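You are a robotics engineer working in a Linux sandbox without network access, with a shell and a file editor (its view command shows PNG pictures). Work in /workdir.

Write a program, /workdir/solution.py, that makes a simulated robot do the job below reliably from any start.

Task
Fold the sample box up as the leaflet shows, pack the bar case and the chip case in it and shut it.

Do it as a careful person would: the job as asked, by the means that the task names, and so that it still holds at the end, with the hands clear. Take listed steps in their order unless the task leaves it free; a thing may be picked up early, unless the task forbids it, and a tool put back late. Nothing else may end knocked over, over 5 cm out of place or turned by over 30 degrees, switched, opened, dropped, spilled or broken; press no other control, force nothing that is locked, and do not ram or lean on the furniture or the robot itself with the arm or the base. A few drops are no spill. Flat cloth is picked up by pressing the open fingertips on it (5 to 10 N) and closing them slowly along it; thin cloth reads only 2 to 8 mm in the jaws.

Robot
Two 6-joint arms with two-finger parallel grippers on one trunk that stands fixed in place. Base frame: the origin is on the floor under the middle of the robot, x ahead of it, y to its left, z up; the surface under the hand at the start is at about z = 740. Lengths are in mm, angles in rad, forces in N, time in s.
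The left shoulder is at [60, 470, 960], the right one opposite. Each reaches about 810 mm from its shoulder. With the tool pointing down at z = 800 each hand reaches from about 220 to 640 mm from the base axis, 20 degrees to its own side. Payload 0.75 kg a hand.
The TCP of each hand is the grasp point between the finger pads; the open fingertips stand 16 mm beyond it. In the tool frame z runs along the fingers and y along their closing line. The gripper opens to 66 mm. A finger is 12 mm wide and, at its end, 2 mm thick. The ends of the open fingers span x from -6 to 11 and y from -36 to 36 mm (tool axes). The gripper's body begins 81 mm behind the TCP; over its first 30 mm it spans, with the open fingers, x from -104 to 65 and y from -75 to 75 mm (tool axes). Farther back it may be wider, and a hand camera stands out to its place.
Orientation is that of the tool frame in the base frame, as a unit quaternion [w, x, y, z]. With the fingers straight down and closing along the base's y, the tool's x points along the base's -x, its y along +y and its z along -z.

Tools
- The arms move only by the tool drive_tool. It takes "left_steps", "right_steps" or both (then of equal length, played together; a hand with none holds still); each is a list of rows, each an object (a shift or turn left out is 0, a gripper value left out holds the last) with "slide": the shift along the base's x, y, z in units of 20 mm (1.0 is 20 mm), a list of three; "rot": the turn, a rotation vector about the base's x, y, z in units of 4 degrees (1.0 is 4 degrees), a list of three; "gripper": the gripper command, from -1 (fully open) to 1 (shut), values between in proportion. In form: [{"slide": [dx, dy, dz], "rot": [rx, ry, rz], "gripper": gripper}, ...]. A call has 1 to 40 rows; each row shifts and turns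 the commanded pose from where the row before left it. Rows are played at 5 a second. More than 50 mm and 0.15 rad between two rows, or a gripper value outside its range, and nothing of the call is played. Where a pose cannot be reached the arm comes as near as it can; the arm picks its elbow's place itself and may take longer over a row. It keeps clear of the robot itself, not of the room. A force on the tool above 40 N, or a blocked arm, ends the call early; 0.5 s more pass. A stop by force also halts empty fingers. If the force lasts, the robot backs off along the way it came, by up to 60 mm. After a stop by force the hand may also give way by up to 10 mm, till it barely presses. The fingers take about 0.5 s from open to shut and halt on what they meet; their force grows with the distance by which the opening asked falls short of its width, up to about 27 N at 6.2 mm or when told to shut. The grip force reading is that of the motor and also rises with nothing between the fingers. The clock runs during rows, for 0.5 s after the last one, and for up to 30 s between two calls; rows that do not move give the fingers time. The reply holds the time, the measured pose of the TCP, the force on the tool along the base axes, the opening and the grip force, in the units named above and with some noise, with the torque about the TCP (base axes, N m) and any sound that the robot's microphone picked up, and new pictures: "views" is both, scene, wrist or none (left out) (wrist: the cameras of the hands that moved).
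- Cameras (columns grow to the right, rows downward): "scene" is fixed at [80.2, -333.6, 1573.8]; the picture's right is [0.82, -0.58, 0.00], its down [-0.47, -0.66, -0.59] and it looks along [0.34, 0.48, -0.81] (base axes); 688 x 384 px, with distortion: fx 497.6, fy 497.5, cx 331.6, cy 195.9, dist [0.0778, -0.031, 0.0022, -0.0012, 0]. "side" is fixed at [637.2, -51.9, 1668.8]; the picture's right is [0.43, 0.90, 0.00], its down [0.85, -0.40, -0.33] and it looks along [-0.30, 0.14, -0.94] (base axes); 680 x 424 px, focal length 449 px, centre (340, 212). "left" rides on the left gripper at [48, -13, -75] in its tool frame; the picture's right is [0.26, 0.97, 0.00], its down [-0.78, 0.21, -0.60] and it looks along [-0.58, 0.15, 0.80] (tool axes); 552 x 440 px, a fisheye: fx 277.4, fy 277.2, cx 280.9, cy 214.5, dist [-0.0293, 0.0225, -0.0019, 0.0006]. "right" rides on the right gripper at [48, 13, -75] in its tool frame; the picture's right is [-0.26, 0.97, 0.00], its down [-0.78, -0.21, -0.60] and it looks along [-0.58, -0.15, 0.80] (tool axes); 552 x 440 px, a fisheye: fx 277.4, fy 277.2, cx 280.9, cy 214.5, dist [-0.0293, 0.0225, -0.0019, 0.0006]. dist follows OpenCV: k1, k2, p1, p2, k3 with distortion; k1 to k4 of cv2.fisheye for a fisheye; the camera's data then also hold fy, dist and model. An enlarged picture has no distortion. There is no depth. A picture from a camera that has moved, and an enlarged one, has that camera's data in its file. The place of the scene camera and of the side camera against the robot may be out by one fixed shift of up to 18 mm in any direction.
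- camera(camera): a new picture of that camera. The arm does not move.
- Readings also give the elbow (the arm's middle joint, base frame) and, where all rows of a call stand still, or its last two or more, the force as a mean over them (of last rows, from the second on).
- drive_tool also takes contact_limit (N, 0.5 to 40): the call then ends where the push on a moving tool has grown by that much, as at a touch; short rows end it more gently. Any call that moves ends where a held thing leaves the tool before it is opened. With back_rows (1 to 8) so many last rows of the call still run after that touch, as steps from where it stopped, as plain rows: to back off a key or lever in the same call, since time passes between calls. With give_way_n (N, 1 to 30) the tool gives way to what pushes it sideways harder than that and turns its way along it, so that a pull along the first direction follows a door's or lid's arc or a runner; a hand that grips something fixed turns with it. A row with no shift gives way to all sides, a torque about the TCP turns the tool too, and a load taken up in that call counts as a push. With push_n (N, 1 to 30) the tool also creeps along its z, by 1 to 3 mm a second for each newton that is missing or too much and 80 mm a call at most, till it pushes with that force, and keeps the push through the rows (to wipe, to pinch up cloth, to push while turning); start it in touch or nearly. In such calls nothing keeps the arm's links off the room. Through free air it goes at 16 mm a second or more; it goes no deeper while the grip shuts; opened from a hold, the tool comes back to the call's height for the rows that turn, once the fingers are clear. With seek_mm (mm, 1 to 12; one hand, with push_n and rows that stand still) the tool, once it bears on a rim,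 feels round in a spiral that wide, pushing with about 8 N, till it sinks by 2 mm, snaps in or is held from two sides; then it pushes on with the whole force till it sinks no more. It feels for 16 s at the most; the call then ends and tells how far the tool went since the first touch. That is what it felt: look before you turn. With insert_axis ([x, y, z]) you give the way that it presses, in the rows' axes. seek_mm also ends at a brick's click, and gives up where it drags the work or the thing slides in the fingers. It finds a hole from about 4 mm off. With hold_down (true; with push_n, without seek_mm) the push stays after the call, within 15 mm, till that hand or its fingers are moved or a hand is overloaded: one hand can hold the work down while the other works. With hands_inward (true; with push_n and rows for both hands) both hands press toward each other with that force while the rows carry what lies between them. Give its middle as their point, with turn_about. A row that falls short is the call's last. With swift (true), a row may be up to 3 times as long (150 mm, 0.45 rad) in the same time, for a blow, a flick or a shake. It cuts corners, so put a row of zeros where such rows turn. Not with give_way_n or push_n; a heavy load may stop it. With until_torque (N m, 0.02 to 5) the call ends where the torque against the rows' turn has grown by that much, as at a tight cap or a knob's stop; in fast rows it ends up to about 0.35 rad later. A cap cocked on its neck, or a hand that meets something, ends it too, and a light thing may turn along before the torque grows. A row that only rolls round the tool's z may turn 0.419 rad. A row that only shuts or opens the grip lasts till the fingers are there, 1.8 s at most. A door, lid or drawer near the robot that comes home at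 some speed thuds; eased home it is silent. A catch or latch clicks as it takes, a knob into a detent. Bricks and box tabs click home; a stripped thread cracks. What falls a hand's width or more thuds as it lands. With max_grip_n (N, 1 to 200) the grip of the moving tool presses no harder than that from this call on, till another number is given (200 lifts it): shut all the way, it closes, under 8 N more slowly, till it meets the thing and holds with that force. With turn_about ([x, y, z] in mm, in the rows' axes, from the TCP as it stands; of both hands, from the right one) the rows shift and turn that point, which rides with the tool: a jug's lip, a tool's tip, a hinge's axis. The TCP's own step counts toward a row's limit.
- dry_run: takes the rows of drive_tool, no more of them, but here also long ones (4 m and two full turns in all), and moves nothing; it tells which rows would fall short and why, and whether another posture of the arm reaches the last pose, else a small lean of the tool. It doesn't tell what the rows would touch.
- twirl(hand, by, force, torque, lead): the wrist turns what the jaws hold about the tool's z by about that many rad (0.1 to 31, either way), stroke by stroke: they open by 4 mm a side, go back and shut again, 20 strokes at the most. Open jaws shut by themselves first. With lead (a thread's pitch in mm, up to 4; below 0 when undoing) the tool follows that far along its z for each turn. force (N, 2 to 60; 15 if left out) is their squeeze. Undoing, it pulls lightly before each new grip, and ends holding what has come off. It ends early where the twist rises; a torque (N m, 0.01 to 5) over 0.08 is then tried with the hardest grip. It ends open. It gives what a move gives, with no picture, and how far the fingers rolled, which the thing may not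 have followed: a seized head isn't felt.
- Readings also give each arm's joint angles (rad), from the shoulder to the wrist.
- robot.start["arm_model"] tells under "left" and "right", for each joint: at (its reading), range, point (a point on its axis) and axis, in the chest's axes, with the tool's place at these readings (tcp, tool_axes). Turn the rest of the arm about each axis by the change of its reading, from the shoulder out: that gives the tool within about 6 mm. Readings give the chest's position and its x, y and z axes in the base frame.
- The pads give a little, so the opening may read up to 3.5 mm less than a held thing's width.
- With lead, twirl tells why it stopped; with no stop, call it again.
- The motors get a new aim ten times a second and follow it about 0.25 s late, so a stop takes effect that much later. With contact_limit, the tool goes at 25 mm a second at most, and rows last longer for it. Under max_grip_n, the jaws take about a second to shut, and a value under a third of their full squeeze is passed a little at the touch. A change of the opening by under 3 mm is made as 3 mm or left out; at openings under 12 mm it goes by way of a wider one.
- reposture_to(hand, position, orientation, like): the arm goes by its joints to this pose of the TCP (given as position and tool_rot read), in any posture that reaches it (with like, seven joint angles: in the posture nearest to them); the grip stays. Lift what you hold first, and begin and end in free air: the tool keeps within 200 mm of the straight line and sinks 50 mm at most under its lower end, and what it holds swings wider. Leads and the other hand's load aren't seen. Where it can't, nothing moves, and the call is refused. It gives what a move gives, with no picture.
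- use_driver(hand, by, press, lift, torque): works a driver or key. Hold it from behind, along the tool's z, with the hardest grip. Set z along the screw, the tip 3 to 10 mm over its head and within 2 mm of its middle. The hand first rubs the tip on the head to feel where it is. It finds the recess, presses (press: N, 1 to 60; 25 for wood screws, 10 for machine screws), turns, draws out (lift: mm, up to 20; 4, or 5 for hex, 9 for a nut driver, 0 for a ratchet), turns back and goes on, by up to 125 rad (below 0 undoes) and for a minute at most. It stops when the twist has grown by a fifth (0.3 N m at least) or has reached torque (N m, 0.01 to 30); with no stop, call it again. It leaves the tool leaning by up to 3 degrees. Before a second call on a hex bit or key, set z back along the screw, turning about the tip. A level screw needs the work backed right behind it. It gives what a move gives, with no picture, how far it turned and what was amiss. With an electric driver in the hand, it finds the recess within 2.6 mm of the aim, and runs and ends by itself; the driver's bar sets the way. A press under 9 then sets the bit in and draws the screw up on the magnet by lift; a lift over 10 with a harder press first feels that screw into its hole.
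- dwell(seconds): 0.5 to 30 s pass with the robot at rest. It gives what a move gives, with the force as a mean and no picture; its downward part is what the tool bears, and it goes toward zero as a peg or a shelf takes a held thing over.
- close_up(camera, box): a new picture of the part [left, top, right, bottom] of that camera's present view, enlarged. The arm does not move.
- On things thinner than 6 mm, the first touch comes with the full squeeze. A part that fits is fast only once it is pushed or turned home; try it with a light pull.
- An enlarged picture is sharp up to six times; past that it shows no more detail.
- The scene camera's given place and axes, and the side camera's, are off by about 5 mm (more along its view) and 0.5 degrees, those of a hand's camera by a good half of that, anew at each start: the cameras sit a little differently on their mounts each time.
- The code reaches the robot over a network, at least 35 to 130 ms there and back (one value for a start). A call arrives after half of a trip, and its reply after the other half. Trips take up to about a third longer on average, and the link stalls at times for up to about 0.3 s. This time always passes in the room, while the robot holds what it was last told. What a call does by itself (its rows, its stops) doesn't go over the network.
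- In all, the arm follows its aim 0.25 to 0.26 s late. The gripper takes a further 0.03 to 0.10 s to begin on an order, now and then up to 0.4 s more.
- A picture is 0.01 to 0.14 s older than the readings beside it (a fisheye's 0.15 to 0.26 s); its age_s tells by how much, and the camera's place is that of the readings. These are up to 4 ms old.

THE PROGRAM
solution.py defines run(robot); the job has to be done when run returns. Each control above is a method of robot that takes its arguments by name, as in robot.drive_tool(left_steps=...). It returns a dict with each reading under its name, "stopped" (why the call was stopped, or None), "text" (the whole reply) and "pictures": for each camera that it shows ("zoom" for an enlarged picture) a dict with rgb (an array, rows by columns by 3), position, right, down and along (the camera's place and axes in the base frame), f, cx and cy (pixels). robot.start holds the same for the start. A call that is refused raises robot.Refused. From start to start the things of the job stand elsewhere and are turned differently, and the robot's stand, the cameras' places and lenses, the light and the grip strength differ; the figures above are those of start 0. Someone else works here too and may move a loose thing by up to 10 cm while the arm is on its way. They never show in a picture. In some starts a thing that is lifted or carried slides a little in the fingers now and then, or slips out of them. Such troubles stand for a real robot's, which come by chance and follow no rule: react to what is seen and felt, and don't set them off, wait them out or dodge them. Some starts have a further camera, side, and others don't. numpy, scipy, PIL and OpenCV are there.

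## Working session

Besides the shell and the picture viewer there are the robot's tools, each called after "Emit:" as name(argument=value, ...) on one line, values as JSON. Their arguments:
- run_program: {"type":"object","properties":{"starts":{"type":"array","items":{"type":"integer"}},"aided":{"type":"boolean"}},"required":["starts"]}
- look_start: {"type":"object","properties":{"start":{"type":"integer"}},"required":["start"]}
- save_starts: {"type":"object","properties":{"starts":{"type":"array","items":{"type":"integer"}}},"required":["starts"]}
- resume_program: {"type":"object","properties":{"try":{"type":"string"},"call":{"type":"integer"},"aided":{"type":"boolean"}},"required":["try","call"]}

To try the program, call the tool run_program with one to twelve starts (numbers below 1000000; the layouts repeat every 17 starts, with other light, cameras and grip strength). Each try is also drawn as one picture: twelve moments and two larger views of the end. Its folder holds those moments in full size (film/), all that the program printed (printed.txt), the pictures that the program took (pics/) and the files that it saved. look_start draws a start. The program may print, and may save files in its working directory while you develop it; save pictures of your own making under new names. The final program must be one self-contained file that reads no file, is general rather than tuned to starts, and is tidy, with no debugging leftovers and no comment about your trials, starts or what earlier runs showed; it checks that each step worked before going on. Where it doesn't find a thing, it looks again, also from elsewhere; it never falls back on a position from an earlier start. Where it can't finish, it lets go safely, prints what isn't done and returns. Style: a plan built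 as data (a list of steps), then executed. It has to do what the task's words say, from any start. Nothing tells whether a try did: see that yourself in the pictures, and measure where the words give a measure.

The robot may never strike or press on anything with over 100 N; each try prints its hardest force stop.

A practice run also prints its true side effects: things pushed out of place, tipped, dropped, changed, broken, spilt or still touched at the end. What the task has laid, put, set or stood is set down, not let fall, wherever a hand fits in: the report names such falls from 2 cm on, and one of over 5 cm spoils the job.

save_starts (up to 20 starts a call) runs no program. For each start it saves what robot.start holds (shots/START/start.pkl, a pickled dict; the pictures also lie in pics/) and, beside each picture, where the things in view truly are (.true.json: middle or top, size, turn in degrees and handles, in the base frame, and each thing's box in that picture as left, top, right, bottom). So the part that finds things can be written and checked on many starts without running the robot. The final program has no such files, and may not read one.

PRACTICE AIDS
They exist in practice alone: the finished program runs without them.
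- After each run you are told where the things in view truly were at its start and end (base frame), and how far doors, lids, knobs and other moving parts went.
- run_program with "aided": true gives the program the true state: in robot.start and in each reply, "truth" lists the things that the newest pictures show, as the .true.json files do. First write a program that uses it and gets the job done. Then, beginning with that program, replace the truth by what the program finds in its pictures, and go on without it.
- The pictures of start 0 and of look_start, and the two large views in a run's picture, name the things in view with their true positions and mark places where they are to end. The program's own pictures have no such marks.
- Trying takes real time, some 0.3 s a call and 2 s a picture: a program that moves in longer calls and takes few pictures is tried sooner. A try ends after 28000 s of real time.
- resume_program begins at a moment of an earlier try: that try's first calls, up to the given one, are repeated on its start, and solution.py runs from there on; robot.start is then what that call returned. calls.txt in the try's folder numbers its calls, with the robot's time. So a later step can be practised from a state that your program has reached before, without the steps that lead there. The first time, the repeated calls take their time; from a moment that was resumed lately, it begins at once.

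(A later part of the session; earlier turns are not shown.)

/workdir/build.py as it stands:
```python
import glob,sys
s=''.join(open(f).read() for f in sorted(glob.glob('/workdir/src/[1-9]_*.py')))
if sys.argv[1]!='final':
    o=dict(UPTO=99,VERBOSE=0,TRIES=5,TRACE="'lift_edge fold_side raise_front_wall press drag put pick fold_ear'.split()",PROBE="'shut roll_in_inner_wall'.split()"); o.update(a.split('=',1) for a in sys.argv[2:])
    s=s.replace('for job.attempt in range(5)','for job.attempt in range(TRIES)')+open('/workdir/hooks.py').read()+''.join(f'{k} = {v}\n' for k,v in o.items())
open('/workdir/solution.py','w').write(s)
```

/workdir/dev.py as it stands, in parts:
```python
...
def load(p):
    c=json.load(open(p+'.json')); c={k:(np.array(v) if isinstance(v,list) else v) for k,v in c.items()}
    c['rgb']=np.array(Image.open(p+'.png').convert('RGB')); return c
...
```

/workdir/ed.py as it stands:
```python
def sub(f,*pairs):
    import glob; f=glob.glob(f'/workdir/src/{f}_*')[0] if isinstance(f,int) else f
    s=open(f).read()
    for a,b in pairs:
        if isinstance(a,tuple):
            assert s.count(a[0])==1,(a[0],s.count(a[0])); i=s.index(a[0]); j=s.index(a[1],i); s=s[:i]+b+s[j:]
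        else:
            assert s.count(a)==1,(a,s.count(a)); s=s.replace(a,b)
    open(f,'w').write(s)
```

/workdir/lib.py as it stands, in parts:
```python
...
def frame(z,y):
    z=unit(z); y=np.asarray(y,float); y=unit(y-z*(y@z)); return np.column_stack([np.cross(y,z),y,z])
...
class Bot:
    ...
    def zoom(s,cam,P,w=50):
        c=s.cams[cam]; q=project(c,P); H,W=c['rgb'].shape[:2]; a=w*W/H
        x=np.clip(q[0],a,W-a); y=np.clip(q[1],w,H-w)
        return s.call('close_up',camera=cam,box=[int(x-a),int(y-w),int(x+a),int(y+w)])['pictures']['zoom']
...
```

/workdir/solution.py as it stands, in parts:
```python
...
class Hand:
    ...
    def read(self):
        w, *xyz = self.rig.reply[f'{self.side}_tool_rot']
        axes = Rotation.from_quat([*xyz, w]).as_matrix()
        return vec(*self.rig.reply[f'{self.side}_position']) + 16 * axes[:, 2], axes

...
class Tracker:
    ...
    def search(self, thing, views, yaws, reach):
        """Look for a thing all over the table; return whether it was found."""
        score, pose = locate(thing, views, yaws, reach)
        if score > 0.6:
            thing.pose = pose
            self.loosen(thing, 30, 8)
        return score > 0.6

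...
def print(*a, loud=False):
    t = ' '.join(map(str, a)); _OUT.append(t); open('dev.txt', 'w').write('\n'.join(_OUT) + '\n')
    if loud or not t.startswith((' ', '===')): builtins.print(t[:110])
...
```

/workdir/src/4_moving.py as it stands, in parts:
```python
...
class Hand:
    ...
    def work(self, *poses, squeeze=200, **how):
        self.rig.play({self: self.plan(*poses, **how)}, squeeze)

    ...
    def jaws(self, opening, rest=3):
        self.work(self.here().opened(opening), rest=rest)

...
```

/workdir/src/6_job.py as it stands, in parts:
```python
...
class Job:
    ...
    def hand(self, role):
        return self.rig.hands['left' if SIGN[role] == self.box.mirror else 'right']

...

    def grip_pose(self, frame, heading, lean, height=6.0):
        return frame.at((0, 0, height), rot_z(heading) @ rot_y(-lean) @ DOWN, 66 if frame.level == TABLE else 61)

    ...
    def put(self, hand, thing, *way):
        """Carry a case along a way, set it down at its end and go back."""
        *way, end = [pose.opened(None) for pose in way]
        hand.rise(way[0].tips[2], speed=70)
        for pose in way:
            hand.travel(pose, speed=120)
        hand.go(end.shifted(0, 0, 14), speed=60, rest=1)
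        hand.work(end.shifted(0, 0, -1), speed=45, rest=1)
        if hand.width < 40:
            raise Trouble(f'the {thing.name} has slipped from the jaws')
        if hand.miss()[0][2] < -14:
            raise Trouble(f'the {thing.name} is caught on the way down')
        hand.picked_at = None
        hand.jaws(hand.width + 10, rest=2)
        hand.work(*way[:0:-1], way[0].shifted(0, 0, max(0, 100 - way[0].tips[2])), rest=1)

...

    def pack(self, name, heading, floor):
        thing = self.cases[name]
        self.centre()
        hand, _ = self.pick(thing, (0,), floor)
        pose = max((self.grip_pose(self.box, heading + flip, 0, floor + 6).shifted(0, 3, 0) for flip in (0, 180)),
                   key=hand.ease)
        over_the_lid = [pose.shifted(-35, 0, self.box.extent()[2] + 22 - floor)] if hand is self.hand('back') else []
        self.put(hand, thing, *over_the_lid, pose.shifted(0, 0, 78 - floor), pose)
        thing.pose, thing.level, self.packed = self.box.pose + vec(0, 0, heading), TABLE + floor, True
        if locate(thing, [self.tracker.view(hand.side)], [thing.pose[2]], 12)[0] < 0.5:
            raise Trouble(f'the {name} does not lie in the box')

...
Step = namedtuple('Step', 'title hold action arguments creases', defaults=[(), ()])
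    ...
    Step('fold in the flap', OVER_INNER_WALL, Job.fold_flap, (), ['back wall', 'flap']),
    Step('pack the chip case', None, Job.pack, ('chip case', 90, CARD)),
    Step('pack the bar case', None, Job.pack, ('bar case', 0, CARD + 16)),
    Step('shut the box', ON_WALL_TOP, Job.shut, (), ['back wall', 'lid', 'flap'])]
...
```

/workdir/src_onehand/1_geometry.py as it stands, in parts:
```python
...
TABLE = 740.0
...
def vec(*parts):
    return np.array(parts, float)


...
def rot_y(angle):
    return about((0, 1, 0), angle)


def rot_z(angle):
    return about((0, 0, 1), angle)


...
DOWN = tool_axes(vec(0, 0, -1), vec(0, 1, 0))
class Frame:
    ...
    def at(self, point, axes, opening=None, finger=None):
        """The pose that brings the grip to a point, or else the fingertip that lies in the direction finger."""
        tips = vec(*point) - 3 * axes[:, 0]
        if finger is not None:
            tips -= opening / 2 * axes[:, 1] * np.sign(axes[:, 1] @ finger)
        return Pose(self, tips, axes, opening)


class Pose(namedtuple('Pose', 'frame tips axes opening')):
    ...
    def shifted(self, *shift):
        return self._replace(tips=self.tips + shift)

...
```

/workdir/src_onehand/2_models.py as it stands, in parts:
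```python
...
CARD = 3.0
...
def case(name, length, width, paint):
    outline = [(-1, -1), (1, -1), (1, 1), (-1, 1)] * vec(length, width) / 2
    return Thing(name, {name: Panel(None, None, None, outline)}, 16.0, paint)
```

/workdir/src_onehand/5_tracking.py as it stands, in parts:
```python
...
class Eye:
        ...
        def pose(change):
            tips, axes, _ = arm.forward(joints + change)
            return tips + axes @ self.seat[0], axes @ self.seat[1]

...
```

```bash
cd /workdir && python3 build.py final && cp solution.py /tmp/solution_078.py && cp -r src /tmp/src_078; grep -B6 -A4 "force on the tool" runs/078_start100/dev.txt | cut -c1-150 | head -24; python3 - <<'EOF'
import glob,re,json
for f in sorted(glob.glob('runs/078_start*/dev.txt')):
    L=open(f).read().split('\n'); out=[]
    for i,l in enumerate(L):
        if 'lift_edge:11' in l:
            blk=[x for x in L[i:i+5] if 'lift_edge:1' in x][:3]
            res=next((x for x in L[i:i+10] if ' sam ' in x),''); m=re.search(r' (ns|fs|iw|f)=(\S+)',res.split(']')[-1])
            out.append((m and m[1]+'='+m[2] or '?')+':'+','.join(re.search(r'F\[(.*?)\]',x)[1].split()[2] for x in blk))
    print(f[14:17],' '.join(out), '| rocks',sum('drive_in_tabs:3' in l for l in L), 'BAD',sum('BAD' in l for l in L))
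t=json.load(open(glob.glob('shots/0/pics/*scene.true.json')[0])); 
for x in (t if isinstance(t,list) else t.get('things',t)):
    if 'case' in x['name'] or 'inside' in x['name']: print(x)
EOF
ls runs | head -8; ls runs/00[1-6]*/pics 2>/dev/null | grep zoom | head
```

```text
    [312]l press:7 e[-2.1 -1.9 -1.9] F[ 6  5 17] w55.7/0.1
=== 14 seat the tabs | call 315 t 606
    [325]l press:7 e[-0.9 -1.1  2.1] F[ 8  9 20] w56.0/1.1
    [332]r lift_edge:11 e[-2.3  2.7 -0.3] F[ 0 -1 19] w61.6/0.0
    [333]r lift_edge:12 e[-2.5  2.3 -0.1] F[-6  9  6] w55.7/9.0
    [334]r lift_edge:13 e[ 0.4  3.9 -1.1] F[-2 11 12] w48.7/9.1
   STOP[335] stopped in row 1 (left hand): the force on the tool passed its limit at 40 N (the readings are from 
    [335]r lift_edge:15 e[0. 0. 0.] F[-1  0  5] w65.0/0.1
raise the back wall: stopped in row 1 (left hand): the force on the tool passed its limit at 40 N (the readings are from after the stop)
  [344]l sam 111/0 mv[ 0.2 -0.7  0.6] d[ 2.1 -4.2 -0.7] bw=-1/-0 lid=2/0 f=9/14
  [345]r sam 185/0 mv[-1.6  3.3  0.2] d[ 0.5 -1.  -0.5] bw=-1/-0 lid=2/0 f=14/14
  [349]l sam 89/0 mv[1.  3.1 0.3] d[ 1.3  2.2 -0.2] fbe=92/92
    [354]l press:7 e[ 0.3 -0.7  2. ] F[12 12 20] w55.7/0.6
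100 ns=12/12:19,14,17 fs=13/13:19,9,12 iw=8/9:17,9,12 f=9/14:19,6,12 | rocks 1 BAD 0
73/ ns=14/14:20,15,20 fs=13/13:19,8,11 iw=10/9:18,10,13 f=15/15:16,7,13 | rocks 1 BAD 1
80/ ns=15/14:22,14,21 fs=13/12:19,9,13 iw=10/10:16,14,19 f=13/14:9,7,4 | rocks 1 BAD 0
81/ ns=13/13:14,10,19 fs=12/13:18,10,14 iw=10/10:19,10,15 f=14/14:19,8,9 | rocks 1 BAD 0
82/ ns=12/12:16,13,17 fs=12/13:18,12,12 iw=10/10:18,15,16 f=12/12:17,9,4 | rocks 1 BAD 0
84/ ns=12/12:15,13,14 fs=13/13:20,10,12 iw=9/10:18,12,17 f=15/15:13,10,12 | rocks 1 BAD 0
85/ ns=12/12:17,14,17 fs=12/12:17,9,12 iw=11/10:19,11,13 f=14/14:15,9,12 | rocks 2 BAD 0
86/ ns=12/12:17,13,15 fs=13/13:20,10,10 iw=9/9:15,11,15 f=14/14:15,10,10 | rocks 1 BAD 1
88/ ns=13/14:18,13,17 fs=13/13:18,11,10 iw=10/10:12,8,15 f=15/14:20,7,8 | rocks 1 BAD 2
94/ ns=11/12:20,16,18 fs=12/12:12,7,13 iw=37/10:13,9,17 f=15/15:20,8,11 | rocks 1 BAD 1
{'name': 'bar case', 'centre': [266.0, -41.0, 748.0], 'size': [95.0, 50.0, 16.0], 'yaw': -122.0, 'tilt': 0, 'foot_top_z': [740.0, 756.0], 'box': [301, 285, 332, 341]}
{'name': 'sample box inside', 'top': [483.0, 94.0, 743.0], 'size': [116.0, 76.0], 'yaw': -8.0}
{'name': 'chip case', 'centre': [425.0, -170.0, 748.0], 'size': [80.0, 52.0, 16.0], 'yaw': -157.0, 'tilt': 0, 'foot_top_z': [740.0, 756.0], 'box': [412, 293, 461, 349]}
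002_start0
003_start9
004_start9
005_start13
006_start13
007_start12
007_start13
008_start0
001_zoom.json
001_zoom.png
002_zoom.json
002_zoom.png
003_zoom.json
003_zoom.png
004_zoom.json
004_zoom.png
005_zoom.json
005_zoom.png
```

```bash
cd /workdir; ls runs/002_start0/pics | head -20; grep -n "def pack" -A14 job_053.py job.py | cut -c1-170 | head -40; python3 - <<'EOF'
import cv2,glob,numpy as np
fs=sorted(glob.glob('runs/002_start0/pics/*zoom.png')); print(len(fs),[cv2.imread(f).shape for f in fs][:8])
T=[cv2.resize(cv2.imread(f),(500,380)) for f in fs[:6]]
T+= [T[0]*0]*(6-len(T))
cv2.imwrite('a.png',np.vstack([np.hstack(T[:3]),np.hstack(T[3:])]))
EOF
```

```text
000_left.json
000_left.png
000_right.json
000_right.png
000_scene.json
000_scene.png
000_side.json
000_side.png
001_zoom.json
001_zoom.png
002_zoom.json
002_zoom.png
003_zoom.json
003_zoom.png
004_zoom.json
004_zoom.png
005_zoom.json
005_zoom.png
006_zoom.json
006_zoom.png
job_053.py:158:    def pack(s,name,z,turn):
job_053.py-159-        b=s.b; h=s.front; R=Rz(turn)@s.pick(name)
job_053.py-160-        b.by(h,(0,0,95),v=80,learn=0); f=lambda dz:s.at((0,2,z+6+dz),R)[:2]
job_053.py-161-        b.travel(h,*f(75),v=120,pause=1); b.settle(h); b.go(h,*f(0),v=50,learn=0,pause=1); b.show('down',h)
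job_053.py-162-        b.go(h,g=b.last[h+'_width']+8,pause=2,learn=0); b.go(h,*f(100),learn=0); s.look('packed',h)
job_053.py-163-        if not b.fake: print(b.T.get(name))
job_053.py-164-    def shut(s):
job_053.py-165-        part=s.b.mem.get('part',0); b=s.b; L,H=s.back,s.front; d=lambda t:A(0,cos(t),sin(t))
job_053.py-166-        H1=lambda bw:A(0,56.5,1.5)+58.1*d(bw)
job_053.py-167-        B=lambda E,x:H1(90)+x*d(E)+1.5*d(E-90)
job_053.py-168-        push=lambda E,x,lean,w=0,tilt=0:s.at(B(E,x),Rx(-lean)@Ry(-tilt)@DOWN,w,(0,1,-1))
job_053.py-169-        def corner(E,a,r,lean):
job_053.py-170-            y=B(E,102.8)-1.5*d(E-90)+r*d(E+a)+1.5*d(E+a-90)-B(E,0)
job_053.py-171-            x,w=np.linalg.solve(np.c_[d(E),d(180-lean)][1:],y[1:])
job_053.py-172-            return push(E,x,lean,min(66,w),10)
--
job.py:158:    def pack(s,name,z,turn):
job.py-159-        b=s.b; h=s.front; R=Rz(turn)@s.pick(name)
job.py-160-        b.by(h,(0,0,95),v=80,learn=0); f=lambda dz:s.at((0,2,z+6+dz),R)[:2]
job.py-161-        b.travel(h,*f(75),v=120,pause=1); b.settle(h); b.go(h,*f(0),v=50,learn=0,pause=1); b.show('down',h)
job.py-162-        b.go(h,g=b.last[h+'_width']+8,pause=2,learn=0); b.go(h,*f(100),learn=0); s.look('packed',h)
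job.py-163-        if not b.fake: print(b.T.get(name))
job.py-164-    def shut(s):
job.py-165-        part=s.b.mem.get('part',0); b=s.b; L,H=s.back,s.front; d=lambda t:A(0,cos(t),sin(t))
job.py-166-        H1=lambda bw:A(0,56.5,1.5)+58.1*d(bw)
job.py-167-        B=lambda E,x:H1(90)+x*d(E)+1.5*d(E-90)
job.py-168-        push=lambda E,x,lean,w=0,tilt=0:s.at(B(E,x),Rx(-lean)@Ry(-tilt)@DOWN,w,(0,1,-1))
job.py-169-        def corner(E,a,r,lean):
job.py-170-            y=B(E,102.8)-1.5*d(E-90)+r*d(E+a)+1.5*d(E+a-90)-B(E,0)
job.py-171-            x,w=np.linalg.solve(np.c_[d(E),d(180-lean)][1:],y[1:])
job.py-172-            return push(E,x,lean,min(66,w),10)
14 [(382, 688, 3), (382, 688, 3), (382, 688, 3), (382, 688, 3), (382, 688, 3), (552, 552, 3), (552, 552, 3), (552, 552, 3)]
```

View /workdir/a.png

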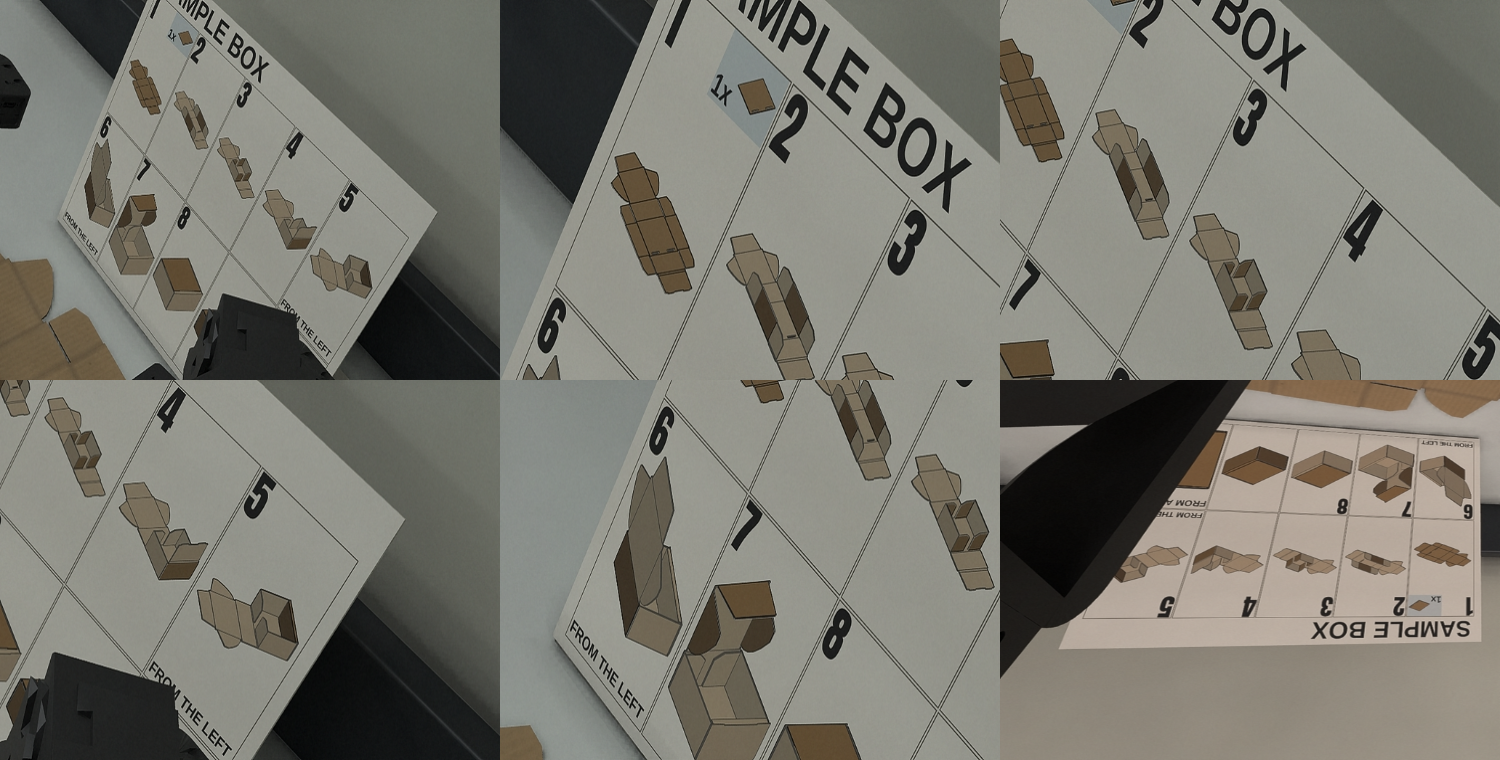

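```bash
cd /workdir && cat src/2_models.py | sed -n 1,111p | cut -c1-150; grep -n "def fit_seat" -B14 -A8 src/3_sight.py | cut -c1-150; grep "=== 18" runs/078_start{81,100,84}/dev.txt
```

```text
# ---------------------------------------------------------------- the things

Panel = namedtuple('Panel', 'parent hinge outward outline')
CARD = 3.0

# tint weighs a colour so that the paint comes out above grey, by at least a share of its brightness
Paint = namedtuple('Paint', 'tint share hue spread labelled')
BROWN = Paint(np.float32([1, 0, -1]), 0.24, 31, 12, False)
BLUE = Paint(np.float32([-1, 0, 1]), 0.32, 218, 12, True)
RED = Paint(np.float32([1, -1, 0]), 0.36, 1, 11, True)


def blank():
    """The flat blank's panels; those at +u are 'far', those at -u 'near'."""
    def both(*half):
        return [*half, *[(-u, v) for u, v in half[::-1]]]

    panels = {
        'base': Panel(None, None, None, both((71.5, -56.5), (71.5, 56.5))),
        'front wall': Panel('base', (0, -56.5), (0, -1), both((72, -114.3), (72, -56.5))),
        'wall top': Panel('front wall', (0, -114.3), (0, -1), both((68.5, -121.2), (68.5, -114.3))),
        'inner wall': Panel('wall top', (0, -121.2), (0, -1), both((66, -177.5), (68.5, -121.2))),
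        'back wall': Panel('base', (0, 56.5), (0, 1), both((71.5, 56.5), (71.5, 114.6))),
        'lid': Panel('back wall', (0, 114.6), (0, 1), both((67.5, 114.6), (67.5, 217.4))),
        'flap': Panel('lid', (0, 217.4), (0, 1), both((62, 217.4), (50.5, 267.5)))}
    side = [(71.5, -53.3), (129.5, -53.3), (129.5, 53.3), (71.5, 53.3)]
    ear = [(74.5, 53.3), (128, 53.3), (128, 93), (118, 113), (74.5, 113)]
    wing = [(66.7, 121), (76, 123), (87, 130), (98, 144), (108, 160), (117, 176), (117, 191), (66.7, 211)]
    tab = [(21, -177.5), (23, -180.3), (55, -180.3), (57, -177.5)]
    for name, s in (('far', 1), ('near', -1)):
        panels[f'{name} side'] = Panel('base', (s * 71.5, 0), (s, 0), side * vec(s, 1))
        panels[f'{name} wing'] = Panel('lid', (s * 66.7, 0), (s, 0), wing * vec(s, 1))
        panels[f'{name} tab'] = Panel('inner wall', (0, -177.5), (0, -1), tab * vec(s, 1))
        for end, e in (('back', 1), ('front', -1)):
            panels[f'{name} {end} ear'] = Panel(f'{name} side', (0, e * 53.3), (0, e), ear * vec(s, e))
    return panels


class Thing(Frame):
    """Convex slabs on hinges that lie on the table, and what is known of their pose.

    doubts tell by how much each crease may differ from its angle.
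    """

    def __init__(self, name, panels, thickness, paint):
        super().__init__(vec(400, 0, 0))
        self.name, self.panels, self.thickness, self.paint = name, panels, thickness, paint
        self.angles = dict.fromkeys(panels, 0.0)
        self.doubts = dict.fromkeys(panels, 0.0)
        self.planes = np.tile(vec(0, 0, 1, 1e6), (len(panels), 10, 1))
        self.corners, samples = [], []
        for i, panel in enumerate(panels.values()):
            outline = np.c_[panel.outline, np.zeros(len(panel.outline))]
            faces = [vec(0, 0, s * thickness / 2) for s in (1, -1)]
            self.corners.append(np.vstack([outline + face for face in faces]))
            planes = [np.r_[unit(face), thickness / 2] for face in faces]
            for a, b in zip(outline, np.roll(outline, -1, 0)):
                normal = np.cross(unit(b - a), (0, 0, 1))
                normal *= np.sign(normal @ (a - outline.mean(0)))
                planes.append(np.r_[normal, normal @ a])
                edges = [(a + face, b + face) for face in faces] + [(a + faces[0], a + faces[1])]
                for start, end in edges:
                    count = int((norm(end - start) - 3) / 4)
                    for along in (np.arange(count) + 1) / (count + 1):
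                        samples.append(np.r_[i, start + along * (end - start), unit(end - start)])
            self.planes[i, :len(planes)] = planes
        samples = np.array(samples)
        self.owner, self.points, self.tangents = samples[:, 0].astype(int), samples[:, 1:4], samples[:, 4:]

    def placed(self, pose=None, angles=None):
        """For each panel the turn and the shift from the flat drawing to the robot's frame."""
        angles = {**self.angles, **(angles or {})}
        origin, axes = self.in_room(pose)
        found = {}
        for name, panel in self.panels.items():
            if panel.parent is None:
                found[name] = axes, origin + vec(0, 0, self.thickness / 2)
                continue
            turn, shift = found[panel.parent]
            fold, hinge = about((panel.outward[1], -panel.outward[0], 0), angles[name]), vec(*panel.hinge, 0)
            found[name] = turn @ fold, shift + turn @ (hinge - fold @ hinge)
        return np.array([f[0] for f in found.values()]), np.array([f[1] for f in found.values()])

    def edges(self, placed):
        """Points along all edges, and the edges' directions there."""
        turns, shifts = placed[0][self.owner], placed[1][self.owner]
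        return np.einsum('nij,nj->ni', turns, self.points) + shifts, np.einsum('nij,nj->ni', turns, self.tangents)

    def extent(self):
        """How far the thing reaches beyond its origin along the robot's axes."""
        return self.edges(self.placed())[0].max(0) - self.in_room()[0]

    def depth(self, placed, eye, rays):
        """How far along each ray the thing is hit; infinite where it is missed."""
        normals = np.einsum('nij,nmj->nmi', placed[0], self.planes[..., :3])
        gaps = self.planes[..., 3] - np.einsum('nmi,ni->nm', normals, eye - placed[1])
        rates = (normals.reshape(-1, 3) @ rays.T).reshape(*gaps.shape, -1) + 1e-12
        hits = gaps[..., None] / rates
        enter, leave = np.where(rates < 0, hits, 0).max(1), np.where(rates > 0, hits, np.inf).min(1)
        return np.where(enter < leave, enter, np.inf).min(0)


def sample_box():
    return Thing('sample box', blank(), CARD, BROWN)


def case(name, length, width, paint):
    outline = [(-1, -1), (1, -1), (1, 1), (-1, 1)] * vec(length, width) / 2
    return Thing(name, {name: Panel(None, None, None, outline)}, 16.0, paint)


206-        corners = np.array([(x, s * (opening / 2 + y), -up) for up in (0, 45)
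207-                            for low, high, inner, outer in [vec(-1.82, 8.02, 0.05, 1.9) + up * vec(-0.345, 0.208, 0.092, 0.407)]
208-                            for x, y in ((low, inner), (high, inner), (high, outer), (low, outer))])
209-        faces = [unit(np.cross(corners[(i + 1) % 4] - corners[i], corners[i + 4] - corners[i])) for i in range(4)]
210-        faces = [face * np.sign(face @ (corners[i] - corners.mean(0))) for i, face in enumerate(faces)]
211-        edges = [(i, i + 4, faces[i - 1], faces[i], np.linspace(0.05, 1, 20)) for i in range(4)]
212-        edges += [(i, i + 1, faces[i], vec(0, 0, 1), np.linspace(0.15, 0.85, 8)) for i in (0, 2)]
213-        for a, b, face, other, shares in edges:
214-            if (face @ (eye - corners[a])) * (other @ (eye - corners[a])) < 0:
215-                run = corners[b] - corners[a]
216-                samples += [(corners[a] + share * run, unit(run), face + other) for share in shares]
217-    return np.moveaxis(np.array(samples), 1, 0)
218-
219-
220:def fit_seat(view, eye, axes, opening):
221-    """Where a hand's camera truly sits in the fingertips' frame, from the dark fingers in its picture."""
222-    points, tangents, outward = finger_outline(opening, eye)
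223-    weight = np.diag(1 / vec(3, 3, 3, 0.005, 0.005, 0.005) ** 2)
224-
225-    def project(unknowns, points):
226-        view.eye, view.axes = eye + unknowns[:3], rotation(unknowns[3:]) @ axes
227-        return view.project(points)
228-
runs/078_start81/dev.txt:=== 18 fold in the flap | call 392 t 759
runs/078_start100/dev.txt:=== 18 fold in the flap | call 427 t 839
runs/078_start84/dev.txt:=== 18 fold in the flap | call 445 t 826
```

```bash
cd /workdir && cat > /tmp/e.py <<'EOF'
from ed import sub
sub(6,("def pack(self, name, heading, floor):\n        thing","def pack(self, name, floor):\n        \"\"\"Lay a case lengthwise on the box's floor or on the other case.\"\"\"\n        thing"),
("""        pose = max((self.grip_pose(self.box, heading + flip, 0, floor + 6).shifted(0, 3, 0) for flip in (0, 180)),
                   key=hand.ease)
""","""        pose = max((self.grip_pose(self.box, heading, 0).shifted(0, 3.5, floor) for heading in (0, 180)), key=hand.ease)
"""),
("self.box.pose + vec(0, 0, heading), TABLE + floor, True","self.box.pose.copy(), TABLE + floor, True"),
("""    def grip_pose(self, frame, heading, lean, height=6.0):
        return frame.at((0, 0, height), rot_z(heading) @ rot_y(-lean) @ DOWN, 66 if frame.level == TABLE else 61)""",
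"""    def grip_pose(self, frame, heading, lean):
        return frame.at((0, 0, 6), rot_z(heading) @ rot_y(-lean) @ DOWN, 66 if frame.level == TABLE else 59)"""),
("hand.jaws(hand.width + 10, rest=2)\n        hand.work(*way[:0:-1]","hand.jaws(hand.width + 7, rest=2)\n        hand.work(*way[:0:-1]"),
("""    Step('pack the chip case', None, Job.pack, ('chip case', 90, CARD)),
    Step('pack the bar case', None, Job.pack, ('bar case', 0, CARD + 16)),""",
"""    Step('pack the bar case', None, Job.pack, ('bar case', CARD)),
    Step('pack the chip case', None, Job.pack, ('chip case', CARD + 16)),"""))
EOF
PYTHONPATH=. python3 /tmp/e.py; sed -n 1,112p src/1_geometry.py
```

```text
"""Fold the sample box as its leaflet shows, pack both cases in it and shut it.

Lengths are in mm and forces in N; angles are in degrees, but for the arms' joints.
The box frame has u across the box (away from the robot), v from the front wall to the lid
and z up from the table. The "back" hand is the one on the lid's side, the other is the "front" hand.
"""
import re
from collections import namedtuple

import cv2
import numpy as np
from scipy.linalg import block_diag
from scipy.spatial.transform import Rotation

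TABLE = 740.0
HANDS = ('left', 'right')


class Trouble(Exception):
    """A step did not go as it should."""


# ---------------------------------------------------------------- geometry

def vec(*parts):
    return np.array(parts, float)


def sin(angle):
    return np.sin(np.radians(angle))


def cos(angle):
    return np.cos(np.radians(angle))


def norm(v):
    return np.linalg.norm(v, axis=-1)


def unit(v):
    return v / np.maximum(norm(v), 1e-9)[..., None]


def rotation(rotvec):
    return Rotation.from_rotvec(rotvec).as_matrix()


def rotvec(matrix):
    return Rotation.from_matrix(matrix).as_rotvec()


def about(axis, angle):
    """The turn by an angle about a unit axis."""
    x, y, z = axis
    cross = np.array([[0, -z, y], [z, 0, -x], [-y, x, 0]], float)
    return np.eye(3) + sin(angle) * cross + (1 - cos(angle)) * cross @ cross


def rot_x(angle):
    return about((1, 0, 0), angle)


def rot_y(angle):
    return about((0, 1, 0), angle)


def rot_z(angle):
    return about((0, 0, 1), angle)


def tool_axes(along, closing):
    """Tool axes with the fingers along one direction and closing along another."""
    z = unit(along)
    y = unit(closing - z * (closing @ z))
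    return np.column_stack([np.cross(y, z), y, z])


DOWN = tool_axes(vec(0, 0, -1), vec(0, 1, 0))


class Frame:
    """A level place: its pose is x, y and yaw; mirror is -1 where its second axis is turned over."""

    def __init__(self, pose=(0, 0, 0), mirror=1):
        self.pose, self.mirror, self.level = vec(*pose), mirror, TABLE

    def in_room(self, pose=None):
        """The frame's origin and axes."""
        x, y, yaw = self.pose if pose is None else pose
        return vec(x, y, self.level), rot_z(yaw) * vec(1, self.mirror, 1)

    def at(self, point, axes, opening=None, finger=None):
        """The pose that brings the grip to a point, or else the fingertip that lies in the direction finger."""
        tips = vec(*point) - 3 * axes[:, 0]
        if finger is not None:
            tips -= opening / 2 * axes[:, 1] * np.sign(axes[:, 1] @ finger)
        return Pose(self, tips, axes, opening)


class Pose(namedtuple('Pose', 'frame tips axes opening')):
    """The middle between the fingertips and the tool's axes in a frame; an opening of None keeps the jaws."""

    def shifted(self, *shift):
        return self._replace(tips=self.tips + shift)

    def opened(self, opening):
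        return self._replace(opening=opening)

    def in_room(self):
        origin, axes = self.frame.in_room()
        return origin + axes @ self.tips, axes @ self.axes * vec(1, self.frame.mirror, 1)
```

```bash
cd /workdir && sed -n '1,12p;/^def locate/,205p;228,245p' src/3_sight.py
```

```text
# ---------------------------------------------------------------- seeing

def white_of(rgb):
    """The colour that a camera gives to the table, scaled to a mean of 1."""
    pixels = cv2.GaussianBlur(rgb.astype(np.float32), (0, 0), 1.5).reshape(-1, 3) + 2
    light = pixels.mean(1)
    pixels = pixels[(light > np.percentile(light, 70)) & (pixels.max(1) < 252)]
    warmth = np.log(pixels[:, 0] / pixels[:, 2])
    white = np.median(pixels[np.abs(warmth - np.percentile(warmth, 30)) < 0.06], 0)
    return white / white.mean()


def locate(thing, views, yaws, reach, cell=4.0):
    """Search the table within reach of the thing's last place; return the best match (up to 1 a view) and its pose."""
    size, half = int(340 / cell), int((reach + 340) / cell)
    steps = np.arange(-half, half + 1) * cell
    x, y = np.meshgrid(thing.pose[0] + steps, thing.pose[1] + steps)
    ground, within_reach = np.dstack([x, y, np.full_like(x, TABLE)]), (x > 120) & (x < 720) & (np.abs(y) < 520)
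    plans = [sample(view.evidence(thing.paint), view.project(ground)) * within_reach for view in views]
    best = -np.inf, None
    for yaw in yaws:
        turns, shifts = thing.placed(vec(*thing.pose[:2], yaw))
        score = 0
        for view, plan in zip(views, plans):
            shape = np.zeros((2 * size + 1,) * 2, np.float32)
            for corners, turn, shift in zip(thing.corners, turns, shifts):
                rays = corners @ turn.T + shift - view.eye
                cast = view.eye[:2] + rays[:, :2] * (TABLE - view.eye[2]) / np.minimum(rays[:, 2:], -10)
                cv2.fillConvexPoly(shape, cv2.convexHull(np.int32(16 * ((cast - thing.pose[:2]) / cell + size))), 1, shift=4)
            ring = cv2.dilate(shape, np.ones((7, 7))) - shape
            match = cv2.matchTemplate(plan, shape, cv2.TM_CCORR) - cv2.matchTemplate(plan.clip(0), ring, cv2.TM_CCORR)
            score = score + match.clip(0) / max(1, shape.sum())
        row, column = np.unravel_index(score.argmax(), score.shape)
        if score[row, column] > best[0]:
            best = score[row, column], vec(*(thing.pose[:2] + (vec(column, row) - half + size) * cell), yaw)
    return best


def scan(thing, view, crease):
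    """The two distinct angles of a crease at which the thing best covers its colour; a hidden crease keeps its angle."""
    across, down = np.meshgrid(np.arange(-1.2, 1.2, 0.025), np.arange(-0.9, 0.9, 0.025))
    rays = np.dstack([np.sin(across) * np.cos(down), np.sin(down), np.cos(across) * np.cos(down)]).reshape(-1, 3)
    rays = rays @ view.axes.T
    evidence = sample(view.evidence(thing.paint), view.project(view.eye + rays)[None])[0]
    rays, evidence = rays[evidence != 0], evidence[evidence != 0]
    expected = thing.angles[crease]

    def score(angle):
        covered = np.isfinite(thing.depth(thing.placed(angles={crease: angle}), view.eye, rays))
        return evidence[covered].sum() - 0.3 * abs(angle - expected)

    ranked = sorted([expected, *range(0, 130, 5)], key=score, reverse=True)
    return ranked[0], next(angle for angle in ranked if abs(angle - ranked[0]) > 25)


def visible_edges(thing, view, placed):
    """The edge samples in sight: their numbers, pixels, outward normals, and which of them face bare ground."""
    points, tangents = thing.edges(placed)
    pixels = view.project(points)
    seen = np.flatnonzero(view.shows(pixels))
    rays = points[seen] - view.eye
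    seen = seen[thing.depth(placed, view.eye, rays) > 1 - 0.7 / norm(rays)]
    rays = unit(points[seen] - view.eye)
    aside = unit(np.cross(rays, tangents[seen]))
    free = [[np.isinf(thing.depth(placed, view.eye, rays + s * gap * aside)) for gap in (0.001, 0.012)] for s in (1, -1)]
    free = np.all(free, 1)
    aside[free[1]] *= -1
    along = unit(view.project(points[seen] + 0.1 * tangents[seen]) - pixels[seen])
    normals = along[:, ::-1] * vec(1, -1)
    normals *= np.sign(((view.project(points[seen] + 0.1 * aside) - pixels[seen]) * normals).sum(1))[:, None]
    return seen, pixels[seen], normals, free[0] != free[1]


def strongest(steps, allowed, offsets, span):
    """For each profile the offset of its highest allowed step, and whether there is one."""
    score = np.where(allowed, steps, 0) * (1 - 0.5 * (offsets / span) ** 2)
    rows, best = np.arange(len(score)), np.clip(score.argmax(1), 1, len(offsets) - 2)
    before, peak, after = (steps[rows, best + k] for k in (-1, 0, 1))
    fine = np.clip(0.5 * (before - after) / np.minimum(before - 2 * peak + after, -1e-6), -1, 1)
    return offsets[best] + 0.5 * fine, score.max(1) > 2


def profiles(image, pixels, normals, span):
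    """Across each edge sample: the offsets, the fall of the image there, and its values inside and outside."""
    offsets = np.arange(-span - 3, span + 3.1, 0.5)
    values = sample(image, pixels[:, None] + normals[:, None] * offsets[:, None], cv2.BORDER_REPLICATE)
    return offsets[6:-6], values[:, 4:-8] - values[:, 8:-4], values[:, :-12], values[:, 12:]


def outline_offsets(thing, view, pixels, normals, span):
    """How far outward of each pixel the thing's colour gives way to the ground, and where it does so at all."""
    offsets, steps, inside, outside = profiles(view.colour @ thing.paint.tint, pixels, normals, span)
    _, _, light_inside, light_outside = profiles(view.light, pixels, normals, span)
    allowed = (inside > thing.paint.share * light_inside) & (outside / light_outside < 0.55 * inside / light_inside)
    return strongest(steps, allowed & (light_outside > 0.75 * light_inside), offsets, span)


def robust_step(jacobian, offsets, found, span, weight, pull):
    """The change of the unknowns that best explains the edge offsets, and its information matrix."""
    step = np.zeros(len(pull))
    for turn in range(6):
        misfit = (offsets - jacobian @ step) / max(0.8, span / (2 + turn))
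        weights = found / (1 + misfit ** 2) ** 2 / max(1, span / 4) ** 2
        information = jacobian.T @ (jacobian * weights[:, None]) + weight
        step = np.linalg.solve(information, jacobian.T @ (weights * offsets) + pull)
    return step, information


Fit = namedtuple('Fit', 'change covariance angles found against')


def fit(thing, view, camera, covariance, first, guess):
    """Fit the thing's outline to a hand's picture.

    The unknowns are the change of its pose (3), of the arm's joint errors (6), of the camera's seat (3)
    and of its doubtful creases. camera gives the camera's pose for such joint errors. The fit begins with
    a first change of the pose, and with the angles in guess in place of the thing's own.
    """
    creases = [name for name, doubt in thing.doubts.items() if doubt]
    weight = np.linalg.inv(block_diag(covariance, np.diag([0.004 ** 2] * 3 + [thing.doubts[c] ** 2 for c in creases])))
    nudges = np.diag([0.05] * 3 + [1e-4] * 9 + [0.05] * len(creases))

    def pose_all(unknowns):
        view.eye, axes = camera(unknowns[3:9])
        view.axes = axes @ rotation(unknowns[9:12])
        angles = {c: guess.get(c, thing.angles[c]) + change for c, change in zip(creases, unknowns[12:])}
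        return thing.placed(thing.pose + unknowns[:3], angles), angles

    unknowns = np.r_[first, np.zeros(len(weight) - 3)]
    for span in (24, 16, 10, 6, 4, 3, 3):
        seen, pixels, normals, outer = visible_edges(thing, view, pose_all(unknowns)[0])
        if outer.sum() < 12:
            return Fit(np.zeros(9), covariance, {}, 0, 0)
        seen, pixels, normals = seen[outer], pixels[outer], normals[outer]
        offsets, found = outline_offsets(thing, view, pixels, normals, span)
        jacobian = np.empty((len(seen), len(unknowns)))
        for i, nudge in enumerate(nudges):
            points = thing.edges(pose_all(unknowns + nudge)[0])[0][seen]
            jacobian[:, i] = ((view.project(points) - pixels) * normals).sum(1) / nudge[i]
        step, information = robust_step(jacobian, offsets, found, span, weight, -weight @ unknowns)
        unknowns += step
    found &= np.abs(offsets - jacobian @ step) < 2
    across = pixels + normals * np.arange(-5, 6)[:, None, None]
    evidence, light = sample(view.evidence(thing.paint), across), sample(view.light, across)
    on_the_gripper = (evidence.mean(0) < 0) & (pixels[:, 1] > view.shot['cy'] - 50) & (light.min(0) < 0.65 * view.lit)
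    even = (np.abs(evidence.mean(0)) > 0.9) & (light.min(0) > np.maximum(0.7 * light.max(0), 0.25 * view.lit))
    against = ~found & even & ~on_the_gripper
    return Fit(unknowns[:9], np.linalg.inv(information)[:9, :9], pose_all(unknowns)[1], found.sum(), against.sum())


def finger_outline(opening, eye):
    """Points on both fingers' outlines as seen from eye, with the edges' directions and outward normals."""
    samples = []
    for s in (1, -1):

    unknowns = np.zeros(6)
    for span in (18, 12, 6, 3, 2):
        pixels = project(unknowns, points)
        normals = unit(view.project(points + 0.1 * tangents) - pixels)[:, ::-1] * vec(1, -1)
        normals *= np.sign(((view.project(points + 0.1 * outward) - pixels) * normals).sum(1))[:, None]
        offsets, steps, inside, outside = profiles(-view.light, pixels, normals, span)
        offsets, found = strongest(steps, (outside < 1.7 * inside) & (steps > 8), offsets, span)
        jacobian = np.column_stack([((project(unknowns + nudge, points) - pixels) * normals).sum(1) / nudge.sum()
                                    for nudge in np.diag([0.05] * 3 + [5e-4] * 3)])
        unknowns += robust_step(jacobian, offsets, found, span, weight, -weight @ unknowns)[0]
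    return unknowns
```

```bash
cd /workdir
cp -r /tmp/src_078 /workdir/src_078; python3 build.py dev "TRACE='lift_edge fold_side raise_front_wall press slide put pick fold_ear drive_in_tabs'.split()" "PROBE=['put']" && python3 -c "import ast;ast.parse(open('solution.py').read())"
```

```text
(no output)
```

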